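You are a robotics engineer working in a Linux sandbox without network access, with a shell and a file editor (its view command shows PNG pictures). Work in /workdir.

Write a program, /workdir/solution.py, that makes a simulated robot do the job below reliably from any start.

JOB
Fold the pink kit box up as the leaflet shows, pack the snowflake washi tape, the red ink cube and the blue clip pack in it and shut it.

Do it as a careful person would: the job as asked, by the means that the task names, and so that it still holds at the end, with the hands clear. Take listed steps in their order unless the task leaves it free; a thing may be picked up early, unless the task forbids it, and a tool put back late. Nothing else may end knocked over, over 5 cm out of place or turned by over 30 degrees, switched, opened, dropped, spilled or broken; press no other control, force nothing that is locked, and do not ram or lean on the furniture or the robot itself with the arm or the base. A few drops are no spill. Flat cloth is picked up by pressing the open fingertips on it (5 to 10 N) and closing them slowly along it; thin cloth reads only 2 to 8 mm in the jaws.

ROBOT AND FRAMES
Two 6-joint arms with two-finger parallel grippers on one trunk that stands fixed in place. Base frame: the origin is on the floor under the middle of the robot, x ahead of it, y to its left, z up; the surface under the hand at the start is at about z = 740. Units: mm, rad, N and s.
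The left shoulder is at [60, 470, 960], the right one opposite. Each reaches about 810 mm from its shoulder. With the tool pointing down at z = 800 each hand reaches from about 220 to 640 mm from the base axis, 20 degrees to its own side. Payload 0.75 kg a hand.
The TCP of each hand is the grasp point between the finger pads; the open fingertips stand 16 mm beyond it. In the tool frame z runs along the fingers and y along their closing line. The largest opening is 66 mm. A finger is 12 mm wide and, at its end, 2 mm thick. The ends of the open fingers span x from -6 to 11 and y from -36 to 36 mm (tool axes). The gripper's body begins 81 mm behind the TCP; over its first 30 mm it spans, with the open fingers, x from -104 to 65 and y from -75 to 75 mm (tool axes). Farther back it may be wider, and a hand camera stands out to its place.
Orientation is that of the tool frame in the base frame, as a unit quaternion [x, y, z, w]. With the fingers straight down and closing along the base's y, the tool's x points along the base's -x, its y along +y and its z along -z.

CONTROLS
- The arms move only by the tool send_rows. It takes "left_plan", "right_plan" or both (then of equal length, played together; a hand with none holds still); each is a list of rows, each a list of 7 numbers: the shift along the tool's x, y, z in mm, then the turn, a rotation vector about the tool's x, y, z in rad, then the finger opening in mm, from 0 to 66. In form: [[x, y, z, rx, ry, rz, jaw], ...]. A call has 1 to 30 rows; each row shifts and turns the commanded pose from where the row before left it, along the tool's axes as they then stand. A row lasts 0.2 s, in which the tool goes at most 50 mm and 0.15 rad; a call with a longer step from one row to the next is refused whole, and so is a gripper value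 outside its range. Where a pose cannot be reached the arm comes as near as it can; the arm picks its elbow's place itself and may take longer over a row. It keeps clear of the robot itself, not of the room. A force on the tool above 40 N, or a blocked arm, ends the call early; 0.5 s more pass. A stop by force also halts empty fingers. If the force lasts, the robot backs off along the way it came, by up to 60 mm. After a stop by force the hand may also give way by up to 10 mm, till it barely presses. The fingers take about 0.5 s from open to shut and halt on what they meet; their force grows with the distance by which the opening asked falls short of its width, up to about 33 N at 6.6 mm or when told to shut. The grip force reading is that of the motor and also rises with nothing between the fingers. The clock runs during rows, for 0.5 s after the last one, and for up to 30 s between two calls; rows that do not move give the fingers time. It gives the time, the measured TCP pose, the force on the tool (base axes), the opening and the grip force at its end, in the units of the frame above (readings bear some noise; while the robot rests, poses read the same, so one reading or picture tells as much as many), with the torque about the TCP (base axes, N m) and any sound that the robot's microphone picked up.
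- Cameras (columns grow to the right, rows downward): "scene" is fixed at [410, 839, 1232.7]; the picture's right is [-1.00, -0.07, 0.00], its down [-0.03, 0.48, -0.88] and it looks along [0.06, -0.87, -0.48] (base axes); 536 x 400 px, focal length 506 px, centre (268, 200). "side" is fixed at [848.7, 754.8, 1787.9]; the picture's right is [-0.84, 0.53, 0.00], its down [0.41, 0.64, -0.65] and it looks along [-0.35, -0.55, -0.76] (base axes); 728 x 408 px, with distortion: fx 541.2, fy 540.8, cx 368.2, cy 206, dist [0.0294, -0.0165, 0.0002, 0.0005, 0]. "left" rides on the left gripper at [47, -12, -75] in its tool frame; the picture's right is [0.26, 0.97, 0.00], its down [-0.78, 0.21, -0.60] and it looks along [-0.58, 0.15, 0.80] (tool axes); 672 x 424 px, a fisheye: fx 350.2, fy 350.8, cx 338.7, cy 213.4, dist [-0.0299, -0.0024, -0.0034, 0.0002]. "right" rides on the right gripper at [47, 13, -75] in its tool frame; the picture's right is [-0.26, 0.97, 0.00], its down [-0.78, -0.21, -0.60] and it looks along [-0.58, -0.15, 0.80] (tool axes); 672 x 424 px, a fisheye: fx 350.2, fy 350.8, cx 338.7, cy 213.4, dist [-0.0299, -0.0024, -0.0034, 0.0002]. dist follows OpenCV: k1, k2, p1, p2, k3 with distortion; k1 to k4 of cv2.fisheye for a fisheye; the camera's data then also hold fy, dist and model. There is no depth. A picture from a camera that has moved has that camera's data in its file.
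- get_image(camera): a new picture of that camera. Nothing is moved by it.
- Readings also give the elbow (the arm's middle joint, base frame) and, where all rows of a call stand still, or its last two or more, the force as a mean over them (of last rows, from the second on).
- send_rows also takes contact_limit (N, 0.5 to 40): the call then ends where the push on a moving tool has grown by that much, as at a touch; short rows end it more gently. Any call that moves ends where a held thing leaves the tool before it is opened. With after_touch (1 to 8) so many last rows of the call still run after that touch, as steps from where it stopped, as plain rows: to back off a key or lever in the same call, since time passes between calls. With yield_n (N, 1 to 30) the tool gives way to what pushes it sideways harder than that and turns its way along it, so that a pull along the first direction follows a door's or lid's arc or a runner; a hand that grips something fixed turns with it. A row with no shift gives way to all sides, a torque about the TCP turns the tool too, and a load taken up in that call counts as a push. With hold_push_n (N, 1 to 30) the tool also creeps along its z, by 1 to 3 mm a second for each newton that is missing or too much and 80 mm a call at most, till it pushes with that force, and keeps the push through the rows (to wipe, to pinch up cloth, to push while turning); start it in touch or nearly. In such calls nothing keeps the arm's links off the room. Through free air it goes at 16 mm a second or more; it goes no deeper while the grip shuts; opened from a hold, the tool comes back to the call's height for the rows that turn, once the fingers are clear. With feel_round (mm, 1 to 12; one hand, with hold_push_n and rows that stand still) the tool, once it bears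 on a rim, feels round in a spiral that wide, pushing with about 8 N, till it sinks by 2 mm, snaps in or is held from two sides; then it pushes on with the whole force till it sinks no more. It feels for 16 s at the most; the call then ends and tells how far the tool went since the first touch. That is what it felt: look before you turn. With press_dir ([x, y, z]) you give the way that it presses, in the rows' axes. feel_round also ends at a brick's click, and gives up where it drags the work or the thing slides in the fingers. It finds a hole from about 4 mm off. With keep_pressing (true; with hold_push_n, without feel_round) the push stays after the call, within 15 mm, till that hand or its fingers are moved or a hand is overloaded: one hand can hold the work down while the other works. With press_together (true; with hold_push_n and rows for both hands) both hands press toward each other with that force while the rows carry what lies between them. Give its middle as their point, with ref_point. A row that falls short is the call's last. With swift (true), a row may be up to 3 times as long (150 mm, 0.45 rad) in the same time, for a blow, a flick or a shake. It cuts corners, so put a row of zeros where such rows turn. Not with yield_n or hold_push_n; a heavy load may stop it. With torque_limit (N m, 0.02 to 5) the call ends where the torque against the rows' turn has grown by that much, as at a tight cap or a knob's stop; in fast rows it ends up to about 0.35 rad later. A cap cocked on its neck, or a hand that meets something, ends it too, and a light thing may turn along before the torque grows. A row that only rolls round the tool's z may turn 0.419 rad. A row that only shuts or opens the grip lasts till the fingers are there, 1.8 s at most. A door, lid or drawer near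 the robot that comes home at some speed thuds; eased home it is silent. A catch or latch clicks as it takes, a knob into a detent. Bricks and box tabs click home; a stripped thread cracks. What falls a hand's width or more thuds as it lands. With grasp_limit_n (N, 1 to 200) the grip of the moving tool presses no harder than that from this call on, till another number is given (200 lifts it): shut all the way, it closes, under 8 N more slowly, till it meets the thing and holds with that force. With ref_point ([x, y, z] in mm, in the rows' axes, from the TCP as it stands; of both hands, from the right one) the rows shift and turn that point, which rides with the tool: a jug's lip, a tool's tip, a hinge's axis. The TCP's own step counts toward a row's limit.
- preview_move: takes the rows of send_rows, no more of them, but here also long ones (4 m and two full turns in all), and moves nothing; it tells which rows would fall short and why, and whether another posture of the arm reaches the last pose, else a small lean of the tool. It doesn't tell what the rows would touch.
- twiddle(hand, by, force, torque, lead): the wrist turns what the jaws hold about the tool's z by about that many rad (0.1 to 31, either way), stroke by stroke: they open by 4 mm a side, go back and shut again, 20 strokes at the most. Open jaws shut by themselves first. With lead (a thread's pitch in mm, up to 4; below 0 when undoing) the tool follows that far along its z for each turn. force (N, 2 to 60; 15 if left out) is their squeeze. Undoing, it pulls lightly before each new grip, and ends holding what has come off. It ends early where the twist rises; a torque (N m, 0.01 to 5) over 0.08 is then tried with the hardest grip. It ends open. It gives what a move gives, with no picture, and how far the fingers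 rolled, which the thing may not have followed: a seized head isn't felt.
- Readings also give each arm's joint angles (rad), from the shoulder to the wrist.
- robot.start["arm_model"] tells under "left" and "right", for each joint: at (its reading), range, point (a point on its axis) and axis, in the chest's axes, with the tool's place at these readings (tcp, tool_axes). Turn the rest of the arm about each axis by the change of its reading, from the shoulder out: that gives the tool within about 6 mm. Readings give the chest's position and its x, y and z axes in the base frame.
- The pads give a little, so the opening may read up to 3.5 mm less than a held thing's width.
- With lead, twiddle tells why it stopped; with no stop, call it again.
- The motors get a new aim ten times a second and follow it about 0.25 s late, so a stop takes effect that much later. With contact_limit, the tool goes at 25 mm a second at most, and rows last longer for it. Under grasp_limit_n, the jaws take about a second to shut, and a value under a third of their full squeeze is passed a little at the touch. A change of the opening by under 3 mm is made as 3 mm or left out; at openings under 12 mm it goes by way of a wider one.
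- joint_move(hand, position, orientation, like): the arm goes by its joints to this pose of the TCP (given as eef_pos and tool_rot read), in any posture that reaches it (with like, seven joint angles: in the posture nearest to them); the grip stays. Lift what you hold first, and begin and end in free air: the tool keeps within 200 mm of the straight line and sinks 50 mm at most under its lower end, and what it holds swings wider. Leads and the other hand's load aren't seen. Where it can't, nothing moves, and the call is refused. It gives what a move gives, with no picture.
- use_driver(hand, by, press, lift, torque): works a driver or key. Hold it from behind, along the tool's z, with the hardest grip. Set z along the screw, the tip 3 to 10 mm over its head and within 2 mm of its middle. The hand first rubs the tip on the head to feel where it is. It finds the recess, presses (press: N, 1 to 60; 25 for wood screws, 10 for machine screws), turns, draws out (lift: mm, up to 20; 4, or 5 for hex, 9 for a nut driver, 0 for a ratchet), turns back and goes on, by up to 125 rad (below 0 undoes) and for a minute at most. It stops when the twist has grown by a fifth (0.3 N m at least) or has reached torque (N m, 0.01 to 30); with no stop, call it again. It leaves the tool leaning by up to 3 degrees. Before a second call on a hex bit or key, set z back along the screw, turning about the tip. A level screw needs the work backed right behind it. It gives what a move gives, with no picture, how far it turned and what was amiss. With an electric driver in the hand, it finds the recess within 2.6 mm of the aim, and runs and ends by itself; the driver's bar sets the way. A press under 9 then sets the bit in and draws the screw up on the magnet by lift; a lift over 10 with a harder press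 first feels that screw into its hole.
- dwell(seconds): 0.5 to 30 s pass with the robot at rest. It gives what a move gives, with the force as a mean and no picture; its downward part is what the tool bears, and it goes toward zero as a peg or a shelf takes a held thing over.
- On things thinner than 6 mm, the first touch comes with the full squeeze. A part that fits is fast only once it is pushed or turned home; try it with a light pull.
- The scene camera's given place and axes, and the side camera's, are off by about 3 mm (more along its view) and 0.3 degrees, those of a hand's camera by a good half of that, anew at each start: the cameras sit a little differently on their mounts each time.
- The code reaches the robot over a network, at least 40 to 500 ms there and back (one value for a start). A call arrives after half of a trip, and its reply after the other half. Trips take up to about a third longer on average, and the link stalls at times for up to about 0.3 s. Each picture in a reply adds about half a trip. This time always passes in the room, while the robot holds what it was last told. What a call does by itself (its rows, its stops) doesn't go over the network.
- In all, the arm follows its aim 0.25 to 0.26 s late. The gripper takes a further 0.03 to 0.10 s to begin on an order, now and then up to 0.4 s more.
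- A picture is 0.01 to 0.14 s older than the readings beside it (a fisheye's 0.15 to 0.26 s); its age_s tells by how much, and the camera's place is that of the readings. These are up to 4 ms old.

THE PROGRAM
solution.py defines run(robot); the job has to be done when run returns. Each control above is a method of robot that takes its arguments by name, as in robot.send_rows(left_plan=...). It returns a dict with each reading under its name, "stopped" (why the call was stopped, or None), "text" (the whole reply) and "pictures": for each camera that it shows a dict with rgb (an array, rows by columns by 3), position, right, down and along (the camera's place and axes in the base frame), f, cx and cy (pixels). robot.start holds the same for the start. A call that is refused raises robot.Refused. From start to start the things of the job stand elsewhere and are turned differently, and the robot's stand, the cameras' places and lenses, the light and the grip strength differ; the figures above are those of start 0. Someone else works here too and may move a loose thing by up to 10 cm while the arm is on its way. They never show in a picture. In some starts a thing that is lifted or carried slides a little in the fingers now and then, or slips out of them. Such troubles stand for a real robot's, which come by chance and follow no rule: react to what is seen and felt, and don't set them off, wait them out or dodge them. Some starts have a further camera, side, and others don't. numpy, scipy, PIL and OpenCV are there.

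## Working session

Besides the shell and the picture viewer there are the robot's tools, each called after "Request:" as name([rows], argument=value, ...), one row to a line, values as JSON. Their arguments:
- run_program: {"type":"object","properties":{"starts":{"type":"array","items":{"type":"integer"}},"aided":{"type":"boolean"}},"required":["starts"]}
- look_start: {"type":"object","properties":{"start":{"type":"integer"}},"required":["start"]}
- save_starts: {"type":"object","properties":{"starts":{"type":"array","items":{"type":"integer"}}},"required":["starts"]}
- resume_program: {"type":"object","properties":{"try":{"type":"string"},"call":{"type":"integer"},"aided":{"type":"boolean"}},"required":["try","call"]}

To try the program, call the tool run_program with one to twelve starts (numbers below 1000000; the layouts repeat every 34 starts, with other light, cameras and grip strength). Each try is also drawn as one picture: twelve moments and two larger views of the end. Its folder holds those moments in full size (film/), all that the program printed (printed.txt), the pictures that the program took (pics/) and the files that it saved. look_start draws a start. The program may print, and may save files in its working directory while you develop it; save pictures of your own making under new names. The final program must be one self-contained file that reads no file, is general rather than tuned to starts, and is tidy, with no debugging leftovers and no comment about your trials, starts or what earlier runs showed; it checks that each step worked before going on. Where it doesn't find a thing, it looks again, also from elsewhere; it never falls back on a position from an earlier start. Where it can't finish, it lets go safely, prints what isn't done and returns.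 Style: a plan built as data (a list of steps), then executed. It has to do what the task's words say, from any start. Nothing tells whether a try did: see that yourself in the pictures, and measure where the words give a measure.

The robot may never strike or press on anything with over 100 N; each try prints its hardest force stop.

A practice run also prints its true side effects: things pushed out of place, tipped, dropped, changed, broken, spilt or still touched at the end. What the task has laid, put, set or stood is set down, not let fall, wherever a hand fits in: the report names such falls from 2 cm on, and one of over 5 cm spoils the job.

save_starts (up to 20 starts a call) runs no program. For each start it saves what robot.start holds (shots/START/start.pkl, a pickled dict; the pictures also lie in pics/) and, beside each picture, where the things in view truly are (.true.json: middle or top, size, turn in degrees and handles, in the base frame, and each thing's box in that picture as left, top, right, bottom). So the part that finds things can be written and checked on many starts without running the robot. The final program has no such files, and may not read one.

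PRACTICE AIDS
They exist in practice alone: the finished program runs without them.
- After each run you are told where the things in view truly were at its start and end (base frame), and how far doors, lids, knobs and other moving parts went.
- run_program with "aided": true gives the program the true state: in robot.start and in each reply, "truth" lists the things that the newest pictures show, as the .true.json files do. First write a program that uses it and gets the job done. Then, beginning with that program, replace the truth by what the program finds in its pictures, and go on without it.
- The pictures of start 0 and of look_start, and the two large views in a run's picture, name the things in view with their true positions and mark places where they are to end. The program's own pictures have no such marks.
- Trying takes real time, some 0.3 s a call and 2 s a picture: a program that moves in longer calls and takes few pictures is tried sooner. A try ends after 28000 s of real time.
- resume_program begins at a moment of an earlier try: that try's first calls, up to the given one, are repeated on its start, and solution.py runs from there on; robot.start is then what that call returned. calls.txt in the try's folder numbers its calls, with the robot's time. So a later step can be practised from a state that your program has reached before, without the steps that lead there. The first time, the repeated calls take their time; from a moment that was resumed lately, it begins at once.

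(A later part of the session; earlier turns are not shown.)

View /workdir/v/chk.png

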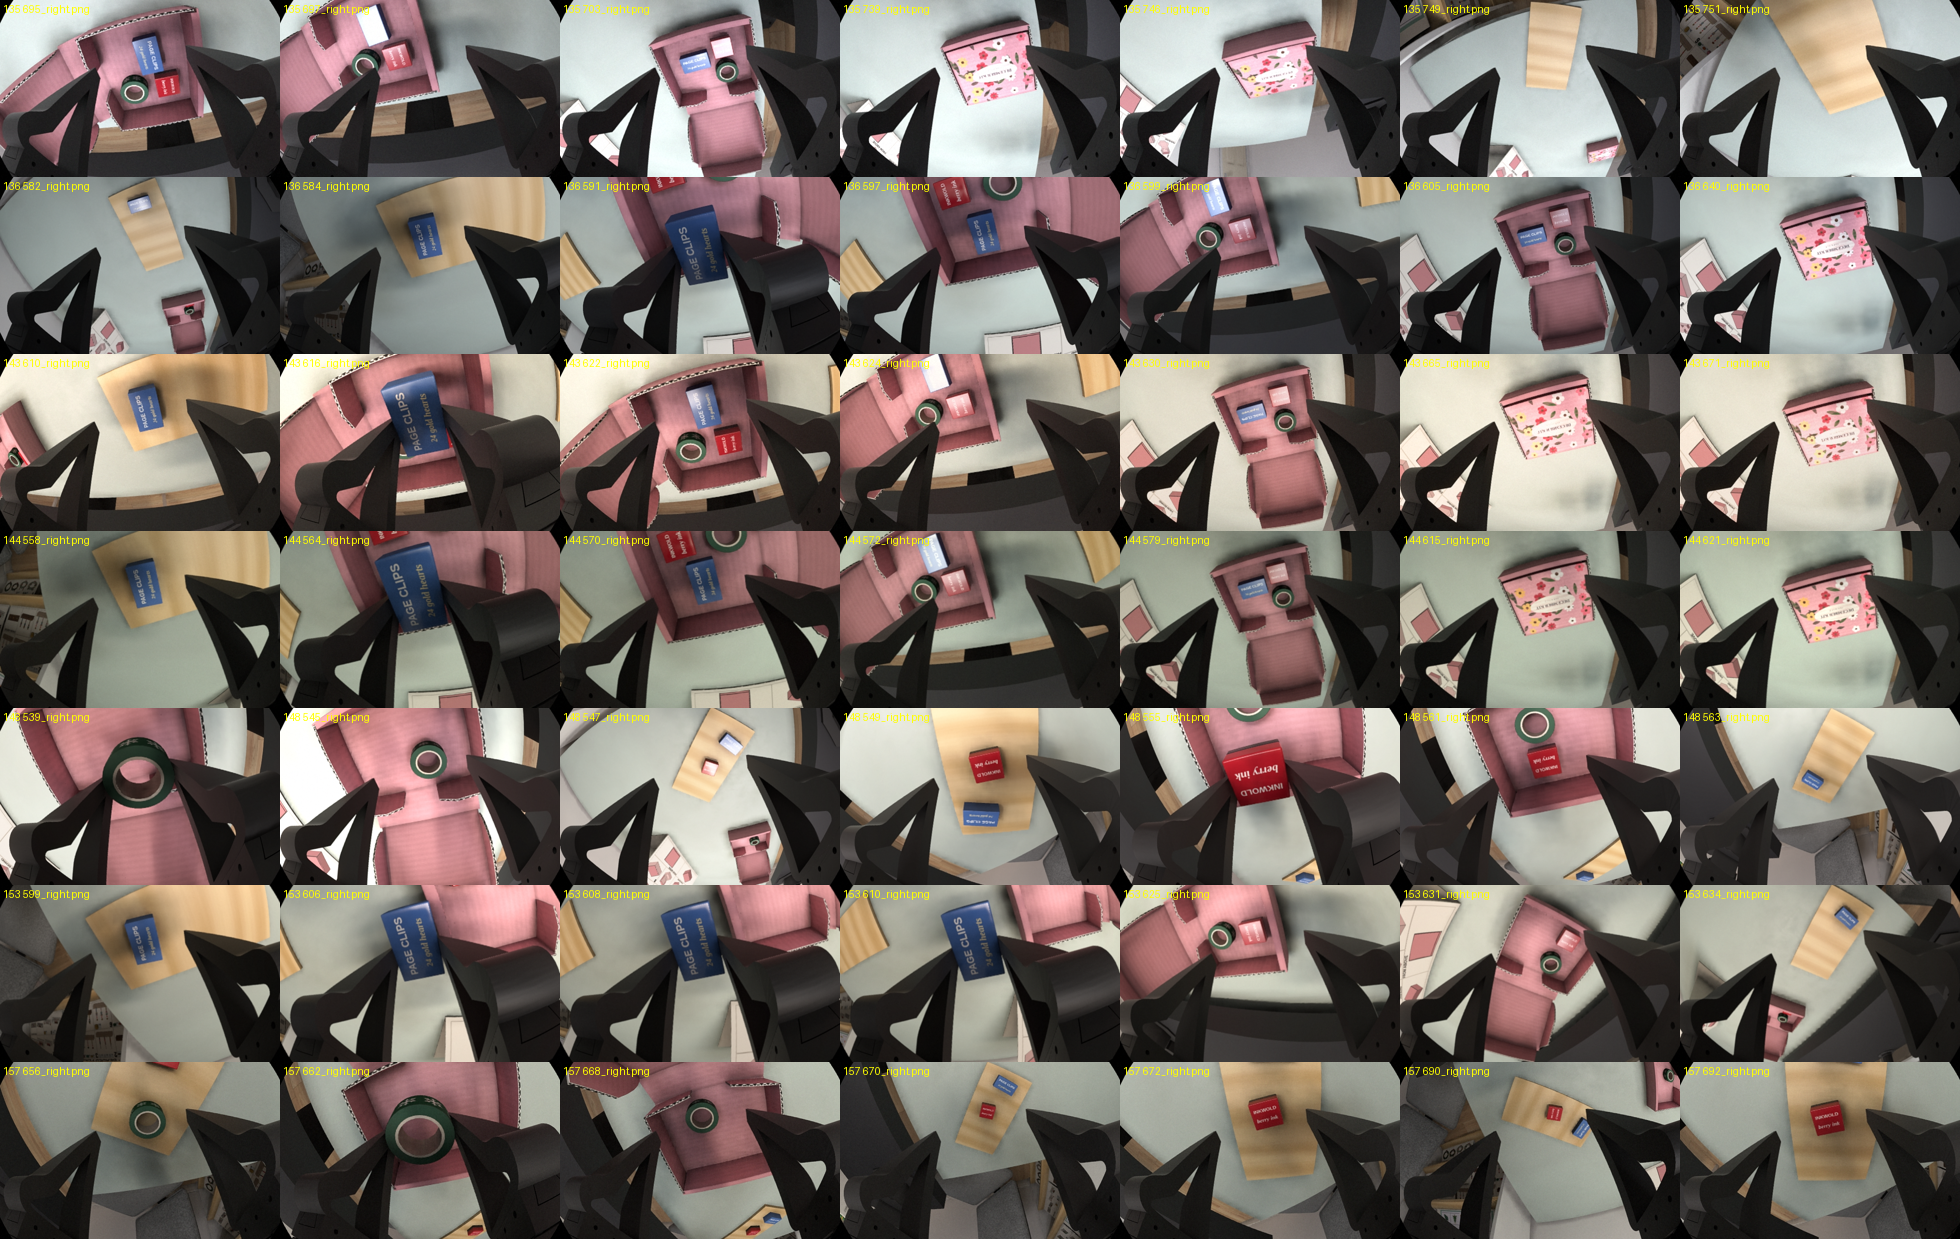

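Request:
run_program(starts=[171,158,159,161,162,163,164,165,166,167,168,169])

```text
start 171: the program ran to its end; ended at 1261 s after 624 calls; force stops 0; side effects: none; picture: runs/067_start171/film.png
truly, at the start (base frame, mm): pink kit box middle [335.0, 33.0, 741.0], turned -111.0 degrees; snowflake washi tape middle [296.0, -212.0, 757.0], turned 57.0 degrees; pink kit box inside top [337.0, 32.0, 743.0], turned -111.0 degrees; red ink cube middle [353.0, -267.0, 757.0], turned -135.0 degrees; blue clip pack middle [390.0, -336.0, 757.0], turned -149.0 degrees; pink kit box back wall middle [420.0, 0.0, 741.0], turned to -0.0 degrees (shut 90.0, open 0.0); pink kit box right side middle [300.0, -61.0, 741.0], turned to -0.0 degrees (shut 90.0, open 0.0); pink kit box right back ear middle [383.0, -93.0, 741.0], turned to 0.0 degrees (shut 90.0, open 0.0); pink kit box front wall middle [251.0, 65.0, 741.0], turned to -0.0 degrees (shut 90.0, open 0.0); pink kit box left side middle [371.0, 126.0, 741.0], turned to -0.0 degrees (shut 90.0, open 0.0); pink kit box right front ear middle [213.0, -28.0, 741.0], turned to -0.0 degrees (shut 90.0, open 0.0); pink kit box left back ear middle [455.0, 94.0, 741.0], turned to 0.0 degrees (shut 90.0, open 0.0); pink kit box wall top middle [226.0, 75.0, 741.0], turned to -0.0 degrees (shut 90.0, open 0.0); pink kit box lid middle [499.0, -30.0, 741.0], turned to -0.0 degrees (shut 90.0, open 0.0); pink kit box right lid wing middle [470.0, -115.0, 741.0], turned to 0.0 degrees (shut 90.0, open 0.0); goods board middle [347.0, -272.0, 744.0], turned -143.0 degrees
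truly, at the end (base frame, mm): pink kit box middle [338.0, 50.0, 741.0], turned 1.0 degrees; snowflake washi tape middle [315.0, 79.0, 752.0], turned 56.0 degrees; pink kit box inside top [338.0, 52.0, 743.0], turned 1.0 degrees; red ink cube middle [313.0, 25.0, 752.0], turned 179.0 degrees; blue clip pack middle [368.0, 50.0, 752.0], turned -178.0 degrees; goods board middle [346.0, -267.0, 744.0], turned -145.0 degrees; pink kit box back wall middle [337.0, 118.0, 765.0], turned to 87.4 degrees (shut 90.0, open 0.0); pink kit box left back ear middle [286.0, 112.0, 765.0], turned to 89.4 degrees (shut 90.0, open 0.0); pink kit box right back ear middle [387.0, 115.0, 765.0], turned to 89.4 degrees (shut 90.0, open 0.0); pink kit box lid middle [338.0, 57.0, 787.0], turned to 93.9 degrees (shut 90.0, open 0.0); pink kit box left lid wing middle [266.0, 53.0, 769.0], turned to 90.4 degrees (shut 90.0, open 0.0); pink kit box left side middle [262.0, 48.0, 765.0], turned to 89.4 degrees (shut 90.0, open 0.0); pink kit box right lid wing middle [410.0, 57.0, 769.0], turned to 91.4 degrees (shut 90.0, open 0.0); pink kit box right side middle [415.0, 52.0, 765.0], turned to 89.4 degrees (shut 90.0, open 0.0); pink kit box wall top middle [340.0, -13.0, 789.0], turned to 90.0 degrees (shut 90.0, open 0.0)
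truly, parts that move: pink kit box back wall turns from 90 (shut) to 0 (open) degrees: -0 at the start, -2.4 to 90.6 on the way, 87.4 at the end; pink kit box right side turns from 90 (shut) to 0 (open) degrees: -0 at the start, -0 to 138.3 on the way, 89.4 at the end; pink kit box right back ear turns from 90 (shut) to 0 (open) degrees: 0 at the start, -7.9 to 145.9 on the way, 89.4 at the end; pink kit box front wall turns from 90 (shut) to 0 (open) degrees: -0 at the start, -1.1 to 91.1 on the way, 89.4 at the end; pink kit box left side turns from 90 (shut) to 0 (open) degrees: -0 at the start, -0 to 143.3 on the way, 89.4 at the end; pink kit box right front ear turns from 90 (shut) to 0 (open) degrees: -0 at the start, -7.9 to 146.3 on the way, 89.6 at the end; pink kit box left back ear turns from 90 (shut) to 0 (open) degrees: 0 at the start, -20 to 146.1 on the way, 89.4 at the end; pink kit box wall top turns from 90 (shut) to 0 (open) degrees: -0 at the start, -1 to 97.2 on the way, 90 at the end
The box is folded, packed and shut.

start 158: the program ran to its end; ended at 1646 s after 699 calls; force stops 0; side effects: none; picture: runs/067_start158/film.png
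truly, at the start (base frame, mm): pink kit box middle [438.0, 266.0, 741.0], turned -59.0 degrees; snowflake washi tape middle [433.0, -61.0, 757.0], turned 25.0 degrees; pink kit box inside top [440.0, 266.0, 743.0], turned -59.0 degrees; red ink cube middle [453.0, -137.0, 757.0], turned -167.0 degrees; blue clip pack middle [447.0, -216.0, 757.0], turned 179.0 degrees; goods board middle [445.0, -138.0, 744.0], turned -175.0 degrees; pink kit box right front ear middle [410.0, 132.0, 741.0], turned to -0.0 degrees (shut 90.0, open 0.0); pink kit box front wall middle [361.0, 220.0, 741.0], turned to -0.0 degrees (shut 90.0, open 0.0); pink kit box wall top middle [337.0, 206.0, 741.0], turned to -0.0 degrees (shut 90.0, open 0.0); pink kit box inner wall middle [315.0, 193.0, 741.0], turned to 0.0 degrees (shut 90.0, open 0.0); pink kit box left front ear middle [308.0, 305.0, 741.0], turned to -0.0 degrees (shut 90.0, open 0.0); pink kit box left side middle [387.0, 352.0, 741.0], turned to -0.0 degrees (shut 90.0, open 0.0); pink kit box right side middle [489.0, 179.0, 741.0], turned to -0.0 degrees (shut 90.0, open 0.0); pink kit box back wall middle [516.0, 312.0, 741.0], turned to -0.0 degrees (shut 90.0, open 0.0); pink kit box left back ear middle [465.0, 397.0, 741.0], turned to 0.0 degrees (shut 90.0, open 0.0); pink kit box right back ear middle [566.0, 225.0, 741.0], turned to 0.0 degrees (shut 90.0, open 0.0)
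truly, at the end (base frame, mm): pink kit box middle [344.0, 81.0, 741.0], turned 2.0 degrees; pink kit box inside top [344.0, 83.0, 743.0], turned 2.0 degrees; pink kit box back wall middle [342.0, 149.0, 765.0], turned to 87.2 degrees (shut 90.0, open 0.0); pink kit box left back ear middle [292.0, 143.0, 765.0], turned to 89.4 degrees (shut 90.0, open 0.0); pink kit box right back ear middle [392.0, 146.0, 765.0], turned to 89.4 degrees (shut 90.0, open 0.0); pink kit box lid middle [343.0, 88.0, 789.0], turned to 92.1 degrees (shut 90.0, open 0.0); goods board middle [436.0, -147.0, 744.0], turned -165.0 degrees; pink kit box left lid wing middle [271.0, 83.0, 772.0], turned to 89.4 degrees (shut 90.0, open 0.0); pink kit box left side middle [267.0, 79.0, 765.0], turned to 89.3 degrees (shut 90.0, open 0.0); pink kit box right lid wing middle [416.0, 87.0, 772.0], turned to 89.4 degrees (shut 90.0, open 0.0); pink kit box right side middle [420.0, 83.0, 765.0], turned to 89.3 degrees (shut 90.0, open 0.0); pink kit box wall top middle [345.0, 18.0, 789.0], turned to 90.1 degrees (shut 90.0, open 0.0); pink kit box lid flap middle [345.0, 26.0, 771.0], turned to 87.3 degrees (shut 90.0, open 0.0)
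truly, parts that move: pink kit box right front ear turns from 90 (shut) to 0 (open) degrees: -0 at the start, -7.3 to 146 on the way, 89.6 at the end; pink kit box front wall turns from 90 (shut) to 0 (open) degrees: -0 at the start, -3.2 to 91.1 on the way, 89.4 at the end; pink kit box wall top turns from 90 (shut) to 0 (open) degrees: -0 at the start, -0.9 to 94.1 on the way, 90.1 at the end; pink kit box inner wall turns from 90 (shut) to 0 (open) degrees: 0 at the start, -0.7 to 109.8 on the way, 89 at the end; pink kit box left front ear turns from 90 (shut) to 0 (open) degrees: -0 at the start, -19 to 146.7 on the way, 89.6 at the end; pink kit box left side turns from 90 (shut) to 0 (open) degrees: -0 at the start, -0 to 142.9 on the way, 89.3 at the end; pink kit box right side turns from 90 (shut) to 0 (open) degrees: -0 at the start, -0 to 138 on the way, 89.3 at the end; pink kit box back wall turns from 90 (shut) to 0 (open) degrees: -0 at the start, -4.1 to 90.6 on the way, 87.2 at the end
The box is folded, packed and shut.

start 159: the program ran to its end; ended at 1315 s after 660 calls; force stops 0; side effects: none; picture: runs/067_start159/film.png
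truly, at the start (base frame, mm): pink kit box middle [341.0, 197.0, 741.0], turned -98.0 degrees; snowflake washi tape middle [387.0, -29.0, 757.0], turned -2.0 degrees; pink kit box inside top [343.0, 197.0, 743.0], turned -98.0 degrees; red ink cube middle [370.0, -107.0, 757.0], turned 166.0 degrees; blue clip pack middle [330.0, -175.0, 757.0], turned 152.0 degrees; goods board middle [363.0, -104.0, 744.0], turned 158.0 degrees; pink kit box left side middle [354.0, 296.0, 741.0], turned to -0.0 degrees (shut 90.0, open 0.0); pink kit box left back ear middle [443.0, 284.0, 741.0], turned to 0.0 degrees (shut 90.0, open 0.0); pink kit box back wall middle [431.0, 185.0, 741.0], turned to -0.0 degrees (shut 90.0, open 0.0); pink kit box left lid wing middle [529.0, 262.0, 741.0], turned to 0.0 degrees (shut 90.0, open 0.0); pink kit box left front ear middle [263.0, 308.0, 741.0], turned to -0.0 degrees (shut 90.0, open 0.0); pink kit box lid middle [515.0, 174.0, 741.0], turned to -0.0 degrees (shut 90.0, open 0.0); pink kit box front wall middle [252.0, 209.0, 741.0], turned to -0.0 degrees (shut 90.0, open 0.0); pink kit box right side middle [328.0, 97.0, 741.0], turned to -0.0 degrees (shut 90.0, open 0.0); pink kit box right back ear middle [417.0, 86.0, 741.0], turned to 0.0 degrees (shut 90.0, open 0.0); pink kit box wall top middle [225.0, 212.0, 741.0], turned to -0.0 degrees (shut 90.0, open 0.0)
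truly, at the end (base frame, mm): pink kit box middle [348.0, 120.0, 741.0], turned 1.0 degrees; pink kit box inside top [348.0, 122.0, 743.0], turned 1.0 degrees; blue clip pack middle [381.0, 118.0, 752.0], turned -180.0 degrees; pink kit box back wall middle [347.0, 188.0, 765.0], turned to 87.3 degrees (shut 90.0, open 0.0); pink kit box left back ear middle [297.0, 183.0, 765.0], turned to 89.4 degrees (shut 90.0, open 0.0); pink kit box right back ear middle [397.0, 184.0, 765.0], turned to 89.4 degrees (shut 90.0, open 0.0); pink kit box lid middle [348.0, 127.0, 788.0], turned to 93.0 degrees (shut 90.0, open 0.0); pink kit box left lid wing middle [276.0, 123.0, 771.0], turned to 90.2 degrees (shut 90.0, open 0.0); pink kit box left side middle [271.0, 119.0, 765.0], turned to 89.5 degrees (shut 90.0, open 0.0); pink kit box right lid wing middle [420.0, 126.0, 771.0], turned to 91.2 degrees (shut 90.0, open 0.0); pink kit box right side middle [425.0, 121.0, 765.0], turned to 89.5 degrees (shut 90.0, open 0.0); goods board middle [356.0, -98.0, 744.0], turned 169.0 degrees; pink kit box wall top middle [349.0, 57.0, 789.0], turned to 89.6 degrees (shut 90.0, open 0.0); pink kit box lid flap middle [349.0, 65.0, 769.0], turned to 86.6 degrees (shut 90.0, open 0.0); pink kit box inner wall middle [349.0, 60.0, 765.0], turned to 89.5 degrees (shut 90.0, open 0.0); pink kit box left front ear middle [302.0, 56.0, 765.0], turned to 89.6 degrees (shut 90.0, open 0.0)
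truly, parts that move: pink kit box left side turns from 90 (shut) to 0 (open) degrees: -0 at the start, -0 to 142.4 on the way, 89.5 at the end; pink kit box left back ear turns from 90 (shut) to 0 (open) degrees: 0 at the start, -17.6 to 145.7 on the way, 89.4 at the end; pink kit box back wall turns from 90 (shut) to 0 (open) degrees: -0 at the start, -1.4 to 90.6 on the way, 87.3 at the end; pink kit box left lid wing turns from 90 (shut) to 0 (open) degrees: 0 at the start, -0.2 to 154.7 on the way, 90.2 at the end; pink kit box left front ear turns from 90 (shut) to 0 (open) degrees: -0 at the start, -17.6 to 145.9 on the way, 89.6 at the end; pink kit box lid turns from 90 (shut) to 0 (open) degrees: -0 at the start, -0.1 to 93 on the way, 93 at the end; pink kit box front wall turns from 90 (shut) to 0 (open) degrees: -0 at the start, -1.7 to 91.1 on the way, 89.4 at the end; pink kit box right side turns from 90 (shut) to 0 (open) degrees: -0 at the start, -0.1 to 138.8 on the way, 89.5 at the end
While trying to bring the box between the arms: the move was stopped: stopped in row 6 (right hand): the arm was blocked (hand on something outside); the commanded pose is now the measured one
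The box is folded, packed and shut.

start 161: the program ran to its end; ended at 1402 s after 618 calls; force stops 0; side effects: none; picture: runs/067_start161/film.png
truly, at the start (base frame, mm): pink kit box middle [371.0, 280.0, 741.0], turned -90.0 degrees; snowflake washi tape middle [373.0, -144.0, 757.0], turned -164.0 degrees; pink kit box inside top [373.0, 280.0, 743.0], turned -90.0 degrees; red ink cube middle [366.0, -65.0, 757.0], turned 4.0 degrees; blue clip pack middle [384.0, 11.0, 757.0], turned -10.0 degrees; goods board middle [374.0, -66.0, 744.0], turned -4.0 degrees; pink kit box right side middle [372.0, 180.0, 741.0], turned to -0.0 degrees (shut 90.0, open 0.0); pink kit box right front ear middle [280.0, 179.0, 741.0], turned to -0.0 degrees (shut 90.0, open 0.0); pink kit box right back ear middle [462.0, 181.0, 741.0], turned to 0.0 degrees (shut 90.0, open 0.0); pink kit box front wall middle [281.0, 279.0, 741.0], turned to -0.0 degrees (shut 90.0, open 0.0); pink kit box back wall middle [462.0, 281.0, 741.0], turned to -0.0 degrees (shut 90.0, open 0.0); pink kit box wall top middle [254.0, 279.0, 741.0], turned to -0.0 degrees (shut 90.0, open 0.0); pink kit box inner wall middle [228.0, 279.0, 741.0], turned to 0.0 degrees (shut 90.0, open 0.0); pink kit box left side middle [371.0, 380.0, 741.0], turned to -0.0 degrees (shut 90.0, open 0.0); pink kit box right lid wing middle [550.0, 192.0, 741.0], turned to 0.0 degrees (shut 90.0, open 0.0); pink kit box left front ear middle [278.0, 379.0, 741.0], turned to -0.0 degrees (shut 90.0, open 0.0)
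truly, at the end (base frame, mm): pink kit box middle [335.0, 150.0, 741.0], turned 1.0 degrees; snowflake washi tape middle [313.0, 177.0, 752.0], turned -171.0 degrees; pink kit box inside top [335.0, 152.0, 743.0], turned 1.0 degrees; red ink cube middle [310.0, 127.0, 752.0], turned 1.0 degrees; blue clip pack middle [368.0, 145.0, 752.0], turned 2.0 degrees; pink kit box back wall middle [333.0, 218.0, 765.0], turned to 87.3 degrees (shut 90.0, open 0.0); pink kit box left back ear middle [283.0, 213.0, 765.0], turned to 89.4 degrees (shut 90.0, open 0.0); pink kit box lid middle [335.0, 158.0, 789.0], turned to 92.4 degrees (shut 90.0, open 0.0); pink kit box left lid wing middle [263.0, 153.0, 771.0], turned to 89.9 degrees (shut 90.0, open 0.0); pink kit box left side middle [258.0, 149.0, 765.0], turned to 89.5 degrees (shut 90.0, open 0.0); pink kit box right side middle [412.0, 152.0, 765.0], turned to 89.5 degrees (shut 90.0, open 0.0); pink kit box wall top middle [336.0, 87.0, 788.0], turned to 91.8 degrees (shut 90.0, open 0.0); pink kit box lid flap middle [336.0, 95.0, 770.0], turned to 87.1 degrees (shut 90.0, open 0.0); pink kit box inner wall middle [336.0, 91.0, 765.0], turned to 87.4 degrees (shut 90.0, open 0.0); pink kit box left front ear middle [289.0, 86.0, 765.0], turned to 89.6 degrees (shut 90.0, open 0.0); pink kit box front wall middle [337.0, 84.0, 765.0], turned to 89.4 degrees (shut 90.0, open 0.0)
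truly, parts that move: pink kit box right side turns from 90 (shut) to 0 (open) degrees: -0 at the start, -0 to 137.5 on the way, 89.5 at the end; pink kit box right front ear turns from 90 (shut) to 0 (open) degrees: -0 at the start, -6.2 to 146.7 on the way, 89.6 at the end; pink kit box right back ear turns from 90 (shut) to 0 (open) degrees: 0 at the start, -6.1 to 145.6 on the way, 89.4 at the end; pink kit box front wall turns from 90 (shut) to 0 (open) degrees: -0 at the start, -2.3 to 91.3 on the way, 89.4 at the end; pink kit box back wall turns from 90 (shut) to 0 (open) degrees: -0 at the start, -6.1 to 90.6 on the way, 87.3 at the end; pink kit box wall top turns from 90 (shut) to 0 (open) degrees: -0 at the start, -1 to 96.7 on the way, 91.8 at the end; pink kit box inner wall turns from 90 (shut) to 0 (open) degrees: 0 at the start, -0.4 to 108.2 on the way, 87.4 at the end; pink kit box left side turns from 90 (shut) to 0 (open) degrees: -0 at the start, -0 to 142.3 on the way, 89.5 at the end
The box is folded, packed and shut.

start 162: the program ran to its end; ended at 1240 s after 593 calls; force stops 0; side effects: none; picture: runs/067_start162/film.png
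truly, at the start (base frame, mm): pink kit box middle [446.0, 234.0, 741.0], turned 32.0 degrees; snowflake washi tape middle [331.0, -217.0, 757.0], turned -151.0 degrees; pink kit box inside top [445.0, 235.0, 743.0], turned 32.0 degrees; red ink cube middle [306.0, -142.0, 757.0], turned 17.0 degrees; blue clip pack middle [306.0, -63.0, 757.0], turned 3.0 degrees; pink kit box back wall middle [397.0, 310.0, 741.0], turned to -0.0 degrees (shut 90.0, open 0.0); pink kit box left side middle [361.0, 180.0, 741.0], turned to -0.0 degrees (shut 90.0, open 0.0); pink kit box front wall middle [494.0, 157.0, 741.0], turned to -0.0 degrees (shut 90.0, open 0.0); pink kit box left back ear middle [313.0, 256.0, 741.0], turned to 0.0 degrees (shut 90.0, open 0.0); pink kit box right side middle [530.0, 287.0, 741.0], turned to -0.0 degrees (shut 90.0, open 0.0); pink kit box wall top middle [509.0, 135.0, 741.0], turned to -0.0 degrees (shut 90.0, open 0.0); pink kit box right back ear middle [482.0, 363.0, 741.0], turned to 0.0 degrees (shut 90.0, open 0.0); pink kit box left front ear middle [411.0, 102.0, 741.0], turned to -0.0 degrees (shut 90.0, open 0.0); pink kit box lid middle [352.0, 382.0, 741.0], turned to -0.0 degrees (shut 90.0, open 0.0); pink kit box right front ear middle [580.0, 209.0, 741.0], turned to -0.0 degrees (shut 90.0, open 0.0); pink kit box inner wall middle [523.0, 112.0, 741.0], turned to 0.0 degrees (shut 90.0, open 0.0)
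truly, at the end (base frame, mm): pink kit box middle [336.0, 77.0, 741.0], turned 1.0 degrees; snowflake washi tape middle [311.0, 107.0, 752.0], turned -154.0 degrees; pink kit box inside top [336.0, 79.0, 743.0], turned 1.0 degrees; red ink cube middle [311.0, 58.0, 752.0], turned 1.0 degrees; blue clip pack middle [368.0, 77.0, 752.0], turned 2.0 degrees; pink kit box back wall middle [334.0, 145.0, 765.0], turned to 87.3 degrees (shut 90.0, open 0.0); pink kit box left back ear middle [284.0, 140.0, 765.0], turned to 89.4 degrees (shut 90.0, open 0.0); pink kit box right back ear middle [385.0, 142.0, 765.0], turned to 89.4 degrees (shut 90.0, open 0.0); goods board middle [307.0, -140.0, 744.0], turned 6.0 degrees; pink kit box lid middle [335.0, 85.0, 789.0], turned to 92.6 degrees (shut 90.0, open 0.0); pink kit box left lid wing middle [264.0, 80.0, 771.0], turned to 90.1 degrees (shut 90.0, open 0.0); pink kit box left side middle [259.0, 76.0, 765.0], turned to 89.4 degrees (shut 90.0, open 0.0); pink kit box right lid wing middle [407.0, 83.0, 771.0], turned to 91.3 degrees (shut 90.0, open 0.0); pink kit box right side middle [412.0, 79.0, 765.0], turned to 89.4 degrees (shut 90.0, open 0.0); pink kit box wall top middle [337.0, 14.0, 788.0], turned to 90.9 degrees (shut 90.0, open 0.0); pink kit box lid flap middle [337.0, 22.0, 770.0], turned to 86.9 degrees (shut 90.0, open 0.0)
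truly, parts that move: pink kit box back wall turns from 90 (shut) to 0 (open) degrees: -0 at the start, -0.7 to 90.6 on the way, 87.3 at the end; pink kit box left side turns from 90 (shut) to 0 (open) degrees: -0 at the start, -0 to 141.5 on the way, 89.4 at the end; pink kit box front wall turns from 90 (shut) to 0 (open) degrees: -0 at the start, -0.7 to 91.3 on the way, 89.4 at the end; pink kit box left back ear turns from 90 (shut) to 0 (open) degrees: 0 at the start, -14.6 to 146.2 on the way, 89.4 at the end; pink kit box right side turns from 90 (shut) to 0 (open) degrees: -0 at the start, -0 to 138.1 on the way, 89.4 at the end; pink kit box wall top turns from 90 (shut) to 0 (open) degrees: -0 at the start, -0.8 to 97.5 on the way, 90.9 at the end; pink kit box right back ear turns from 90 (shut) to 0 (open) degrees: 0 at the start, -7.4 to 145.6 on the way, 89.4 at the end; pink kit box left front ear turns from 90 (shut) to 0 (open) degrees: -0 at the start, -14.6 to 145.5 on the way, 89.6 at the end
The box is folded, packed and shut.

start 163: the program ran to its end; ended at 1239 s after 550 calls; force stops 0; side effects: none; picture: runs/067_start163/film.png
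truly, at the start (base frame, mm): pink kit box middle [465.0, 80.0, 741.0], turned 15.0 degrees; snowflake washi tape middle [496.0, -184.0, 757.0], turned -63.0 degrees; pink kit box inside top [464.0, 82.0, 743.0], turned 15.0 degrees; red ink cube middle [420.0, -206.0, 757.0], turned 105.0 degrees; blue clip pack middle [341.0, -203.0, 757.0], turned 91.0 degrees; goods board middle [419.0, -198.0, 744.0], turned 97.0 degrees; pink kit box left back ear middle [345.0, 140.0, 741.0], turned to 0.0 degrees (shut 90.0, open 0.0); pink kit box left side middle [368.0, 54.0, 741.0], turned to -0.0 degrees (shut 90.0, open 0.0); pink kit box left lid wing middle [332.0, 228.0, 741.0], turned to 0.0 degrees (shut 90.0, open 0.0); pink kit box left front ear middle [393.0, -35.0, 741.0], turned to -0.0 degrees (shut 90.0, open 0.0); pink kit box back wall middle [441.0, 167.0, 741.0], turned to -0.0 degrees (shut 90.0, open 0.0); pink kit box inner wall middle [503.0, -59.0, 741.0], turned to 0.0 degrees (shut 90.0, open 0.0); pink kit box lid middle [419.0, 249.0, 741.0], turned to -0.0 degrees (shut 90.0, open 0.0); pink kit box wall top middle [496.0, -33.0, 741.0], turned to -0.0 degrees (shut 90.0, open 0.0); pink kit box front wall middle [489.0, -7.0, 741.0], turned to -0.0 degrees (shut 90.0, open 0.0); pink kit box lid flap middle [398.0, 327.0, 741.0], turned to 0.0 degrees (shut 90.0, open 0.0)
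truly, at the end (base frame, mm): pink kit box middle [343.0, 56.0, 741.0], turned 1.0 degrees; snowflake washi tape middle [320.0, 87.0, 752.0], turned -63.0 degrees; pink kit box inside top [343.0, 58.0, 743.0], turned 1.0 degrees; red ink cube middle [319.0, 34.0, 752.0], turned 91.0 degrees; blue clip pack middle [376.0, 52.0, 752.0], turned 2.0 degrees; goods board middle [417.0, -194.0, 744.0], turned 96.0 degrees; pink kit box back wall middle [342.0, 124.0, 765.0], turned to 87.2 degrees (shut 90.0, open 0.0); pink kit box left back ear middle [292.0, 119.0, 765.0], turned to 89.4 degrees (shut 90.0, open 0.0); pink kit box right back ear middle [392.0, 121.0, 765.0], turned to 89.4 degrees (shut 90.0, open 0.0); pink kit box lid middle [343.0, 64.0, 789.0], turned to 92.0 degrees (shut 90.0, open 0.0); pink kit box left lid wing middle [272.0, 59.0, 772.0], turned to 90.6 degrees (shut 90.0, open 0.0); pink kit box left side middle [267.0, 55.0, 765.0], turned to 89.5 degrees (shut 90.0, open 0.0); pink kit box right lid wing middle [415.0, 62.0, 772.0], turned to 91.0 degrees (shut 90.0, open 0.0); pink kit box right side middle [420.0, 58.0, 765.0], turned to 89.5 degrees (shut 90.0, open 0.0)
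truly, parts that move: pink kit box left back ear turns from 90 (shut) to 0 (open) degrees: 0 at the start, -18.3 to 146.1 on the way, 89.4 at the end; pink kit box left side turns from 90 (shut) to 0 (open) degrees: -0 at the start, -0 to 142.7 on the way, 89.5 at the end; pink kit box left lid wing turns from 90 (shut) to 0 (open) degrees: 0 at the start, 0 to 155 on the way, 90.6 at the end; pink kit box left front ear turns from 90 (shut) to 0 (open) degrees: -0 at the start, -18.4 to 145.4 on the way, 89.6 at the end; pink kit box back wall turns from 90 (shut) to 0 (open) degrees: -0 at the start, -5.1 to 90.6 on the way, 87.2 at the end; pink kit box inner wall turns from 90 (shut) to 0 (open) degrees: 0 at the start, -0.9 to 107.6 on the way, 89.8 at the end; pink kit box lid turns from 90 (shut) to 0 (open) degrees: -0 at the start, -0 to 92 on the way, 92 at the end; pink kit box wall top turns from 90 (shut) to 0 (open) degrees: -0 at the start, -1.2 to 97 on the way, 89.4 at the end
The box is folded, packed and shut.

start 164: the program ran to its end; ended at 1305 s after 582 calls; force stops 0; side effects: none; picture: runs/067_start164/film.png
truly, at the start (base frame, mm): pink kit box middle [410.0, 116.0, 741.0], turned -32.0 degrees; snowflake washi tape middle [294.0, -210.0, 757.0], turned 138.0 degrees; pink kit box inside top [411.0, 117.0, 743.0], turned -32.0 degrees; red ink cube middle [357.0, -161.0, 757.0], turned -54.0 degrees; blue clip pack middle [431.0, -135.0, 757.0], turned -68.0 degrees; pink kit box left front ear middle [277.0, 90.0, 741.0], turned to -0.0 degrees (shut 90.0, open 0.0); pink kit box front wall middle [363.0, 39.0, 741.0], turned to -0.0 degrees (shut 90.0, open 0.0); pink kit box wall top middle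 [349.0, 16.0, 741.0], turned to -0.0 degrees (shut 90.0, open 0.0); goods board middle [361.0, -168.0, 744.0], turned -62.0 degrees; pink kit box left side middle [325.0, 168.0, 741.0], turned to -0.0 degrees (shut 90.0, open 0.0); pink kit box inner wall middle [335.0, -7.0, 741.0], turned to 0.0 degrees (shut 90.0, open 0.0); pink kit box left back ear middle [373.0, 244.0, 741.0], turned to 0.0 degrees (shut 90.0, open 0.0); pink kit box right front ear middle [447.0, -16.0, 741.0], turned to -0.0 degrees (shut 90.0, open 0.0); pink kit box back wall middle [458.0, 192.0, 741.0], turned to -0.0 degrees (shut 90.0, open 0.0); pink kit box right side middle [496.0, 63.0, 741.0], turned to -0.0 degrees (shut 90.0, open 0.0); pink kit box right back ear middle [543.0, 139.0, 741.0], turned to 0.0 degrees (shut 90.0, open 0.0)
truly, at the end (base frame, mm): pink kit box middle [344.0, 54.0, 741.0], turned 1.0 degrees; snowflake washi tape middle [321.0, 85.0, 752.0], turned 135.0 degrees; pink kit box inside top [344.0, 56.0, 743.0], turned 1.0 degrees; red ink cube middle [319.0, 33.0, 752.0], turned -89.0 degrees; blue clip pack middle [375.0, 49.0, 752.0], turned 1.0 degrees; goods board middle [355.0, -164.0, 744.0], turned -64.0 degrees; pink kit box back wall middle [342.0, 122.0, 765.0], turned to 87.3 degrees (shut 90.0, open 0.0); pink kit box left back ear middle [292.0, 117.0, 765.0], turned to 89.4 degrees (shut 90.0, open 0.0); pink kit box right back ear middle [392.0, 119.0, 765.0], turned to 89.4 degrees (shut 90.0, open 0.0); pink kit box lid middle [343.0, 61.0, 788.0], turned to 93.0 degrees (shut 90.0, open 0.0); pink kit box left lid wing middle [272.0, 57.0, 771.0], turned to 90.6 degrees (shut 90.0, open 0.0); pink kit box left side middle [267.0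, 53.0, 765.0], turned to 89.5 degrees (shut 90.0, open 0.0); pink kit box right lid wing middle [415.0, 60.0, 771.0], turned to 90.7 degrees (shut 90.0, open 0.0); pink kit box right side middle [420.0, 56.0, 765.0], turned to 89.5 degrees (shut 90.0, open 0.0); pink kit box wall top middle [345.0, -9.0, 789.0], turned to 89.9 degrees (shut 90.0, open 0.0)
truly, parts that move: pink kit box left front ear turns from 90 (shut) to 0 (open) degrees: -0 at the start, -25.5 to 146 on the way, 89.6 at the end; pink kit box front wall turns from 90 (shut) to 0 (open) degrees: -0 at the start, -1 to 90.9 on the way, 89.4 at the end; pink kit box wall top turns from 90 (shut) to 0 (open) degrees: -0 at the start, -1.3 to 98.2 on the way, 89.9 at the end; pink kit box left side turns from 90 (shut) to 0 (open) degrees: -0 at the start, -0 to 145.3 on the way, 89.5 at the end; pink kit box inner wall turns from 90 (shut) to 0 (open) degrees: 0 at the start, -0.7 to 108.7 on the way, 89.2 at the end; pink kit box left back ear turns from 90 (shut) to 0 (open) degrees: 0 at the start, -25.4 to 145.8 on the way, 89.4 at the end; pink kit box right front ear turns from 90 (shut) to 0 (open) degrees: -0 at the start, -8.6 to 145.4 on the way, 89.6 at the end; pink kit box back wall turns from 90 (shut) to 0 (open) degrees: -0 at the start, -3.5 to 90.6 on the way, 87.3 at the end
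The box is folded, packed and shut.

start 165: the program ran to its end; ended at 1411 s after 626 calls; force stops 0; side effects: none; picture: runs/067_start165/film.png
truly, at the start (base frame, mm): pink kit box middle [396.0, 140.0, 741.0], turned -16.0 degrees; snowflake washi tape middle [475.0, -236.0, 757.0], turned -97.0 degrees; pink kit box inside top [396.0, 142.0, 743.0], turned -16.0 degrees; red ink cube middle [400.0, -212.0, 757.0], turned 71.0 degrees; blue clip pack middle [336.0, -166.0, 757.0], turned 57.0 degrees; pink kit box front wall middle [371.0, 53.0, 741.0], turned to -0.0 degrees (shut 90.0, open 0.0); pink kit box left side middle [299.0, 167.0, 741.0], turned to -0.0 degrees (shut 90.0, open 0.0); pink kit box left front ear middle [275.0, 78.0, 741.0], turned to -0.0 degrees (shut 90.0, open 0.0); pink kit box wall top middle [364.0, 28.0, 741.0], turned to -0.0 degrees (shut 90.0, open 0.0); goods board middle [403.0, -205.0, 744.0], turned 63.0 degrees; pink kit box inner wall middle [357.0, 2.0, 741.0], turned to 0.0 degrees (shut 90.0, open 0.0); pink kit box back wall middle [420.0, 227.0, 741.0], turned to -0.0 degrees (shut 90.0, open 0.0); pink kit box left back ear middle [324.0, 254.0, 741.0], turned to 0.0 degrees (shut 90.0, open 0.0); pink kit box right side middle [492.0, 113.0, 741.0], turned to -0.0 degrees (shut 90.0, open 0.0); pink kit box right front ear middle [467.0, 24.0, 741.0], turned to -0.0 degrees (shut 90.0, open 0.0); pink kit box right back ear middle [516.0, 200.0, 741.0], turned to 0.0 degrees (shut 90.0, open 0.0)
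truly, at the end (base frame, mm): pink kit box middle [342.0, 52.0, 741.0], turned 0.0 degrees; snowflake washi tape middle [315.0, 80.0, 752.0], turned -97.0 degrees; pink kit box inside top [342.0, 54.0, 743.0], turned 0.0 degrees; red ink cube middle [315.0, 32.0, 752.0], turned 89.0 degrees; blue clip pack middle [371.0, 48.0, 752.0], turned 1.0 degrees; goods board middle [394.0, -204.0, 744.0], turned 63.0 degrees; pink kit box back wall middle [342.0, 120.0, 765.0], turned to 87.3 degrees (shut 90.0, open 0.0); pink kit box left back ear middle [292.0, 116.0, 765.0], turned to 89.4 degrees (shut 90.0, open 0.0); pink kit box right back ear middle [392.0, 116.0, 765.0], turned to 89.4 degrees (shut 90.0, open 0.0); pink kit box lid middle [342.0, 59.0, 788.0], turned to 93.1 degrees (shut 90.0, open 0.0); pink kit box left lid wing middle [270.0, 56.0, 770.0], turned to 89.8 degrees (shut 90.0, open 0.0); pink kit box left side middle [266.0, 52.0, 765.0], turned to 89.5 degrees (shut 90.0, open 0.0); pink kit box right lid wing middle [414.0, 57.0, 770.0], turned to 90.5 degrees (shut 90.0, open 0.0); pink kit box right side middle [419.0, 53.0, 765.0], turned to 89.5 degrees (shut 90.0, open 0.0); pink kit box wall top middle [343.0, -11.0, 789.0], turned to 89.2 degrees (shut 90.0, open 0.0)
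truly, parts that move: pink kit box front wall turns from 90 (shut) to 0 (open) degrees: -0 at the start, -3.2 to 91.2 on the way, 89.4 at the end; pink kit box left side turns from 90 (shut) to 0 (open) degrees: -0 at the start, -0 to 141.4 on the way, 89.5 at the end; pink kit box left front ear turns from 90 (shut) to 0 (open) degrees: -0 at the start, -14.5 to 146.1 on the way, 89.6 at the end; pink kit box wall top turns from 90 (shut) to 0 (open) degrees: -0 at the start, -1 to 97.6 on the way, 89.2 at the end; pink kit box inner wall turns from 90 (shut) to 0 (open) degrees: 0 at the start, -0.5 to 109.9 on the way, 89.9 at the end; pink kit box back wall turns from 90 (shut) to 0 (open) degrees: -0 at the start, -3.2 to 90.6 on the way, 87.3 at the end; pink kit box left back ear turns from 90 (shut) to 0 (open) degrees: 0 at the start, -14.5 to 146.2 on the way, 89.4 at the end; pink kit box right side turns from 90 (shut) to 0 (open) degrees: -0 at the start, -0 to 139 on the way, 89.5 at the end
While trying to find the box: the right hand's camera does not show the box
The box is folded, packed and shut.

start 166: the program ran to its end; ended at 1206 s after 569 calls; force stops 0; side effects: none; picture: runs/067_start166/film.png
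truly, at the start (base frame, mm): pink kit box middle [436.0, 112.0, 741.0], turned -21.0 degrees; snowflake washi tape middle [432.0, -143.0, 757.0], turned 9.0 degrees; pink kit box inside top [436.0, 114.0, 743.0], turned -21.0 degrees; red ink cube middle [429.0, -222.0, 757.0], turned 177.0 degrees; blue clip pack middle [402.0, -296.0, 757.0], turned 163.0 degrees; goods board middle [422.0, -220.0, 744.0], turned 169.0 degrees; pink kit box left front ear middle [309.0, 62.0, 741.0], turned to -0.0 degrees (shut 90.0, open 0.0); pink kit box left side middle [342.0, 148.0, 741.0], turned to -0.0 degrees (shut 90.0, open 0.0); pink kit box front wall middle [403.0, 28.0, 741.0], turned to -0.0 degrees (shut 90.0, open 0.0); pink kit box wall top middle [394.0, 3.0, 741.0], turned to -0.0 degrees (shut 90.0, open 0.0); pink kit box inner wall middle [384.0, -22.0, 741.0], turned to 0.0 degrees (shut 90.0, open 0.0); pink kit box left back ear middle [375.0, 232.0, 741.0], turned to 0.0 degrees (shut 90.0, open 0.0); pink kit box back wall middle [468.0, 197.0, 741.0], turned to -0.0 degrees (shut 90.0, open 0.0); pink kit box right front ear middle [496.0, -10.0, 741.0], turned to -0.0 degrees (shut 90.0, open 0.0); pink kit box right side middle [529.0, 77.0, 741.0], turned to -0.0 degrees (shut 90.0, open 0.0); pink kit box right back ear middle [561.0, 160.0, 741.0], turned to 0.0 degrees (shut 90.0, open 0.0)
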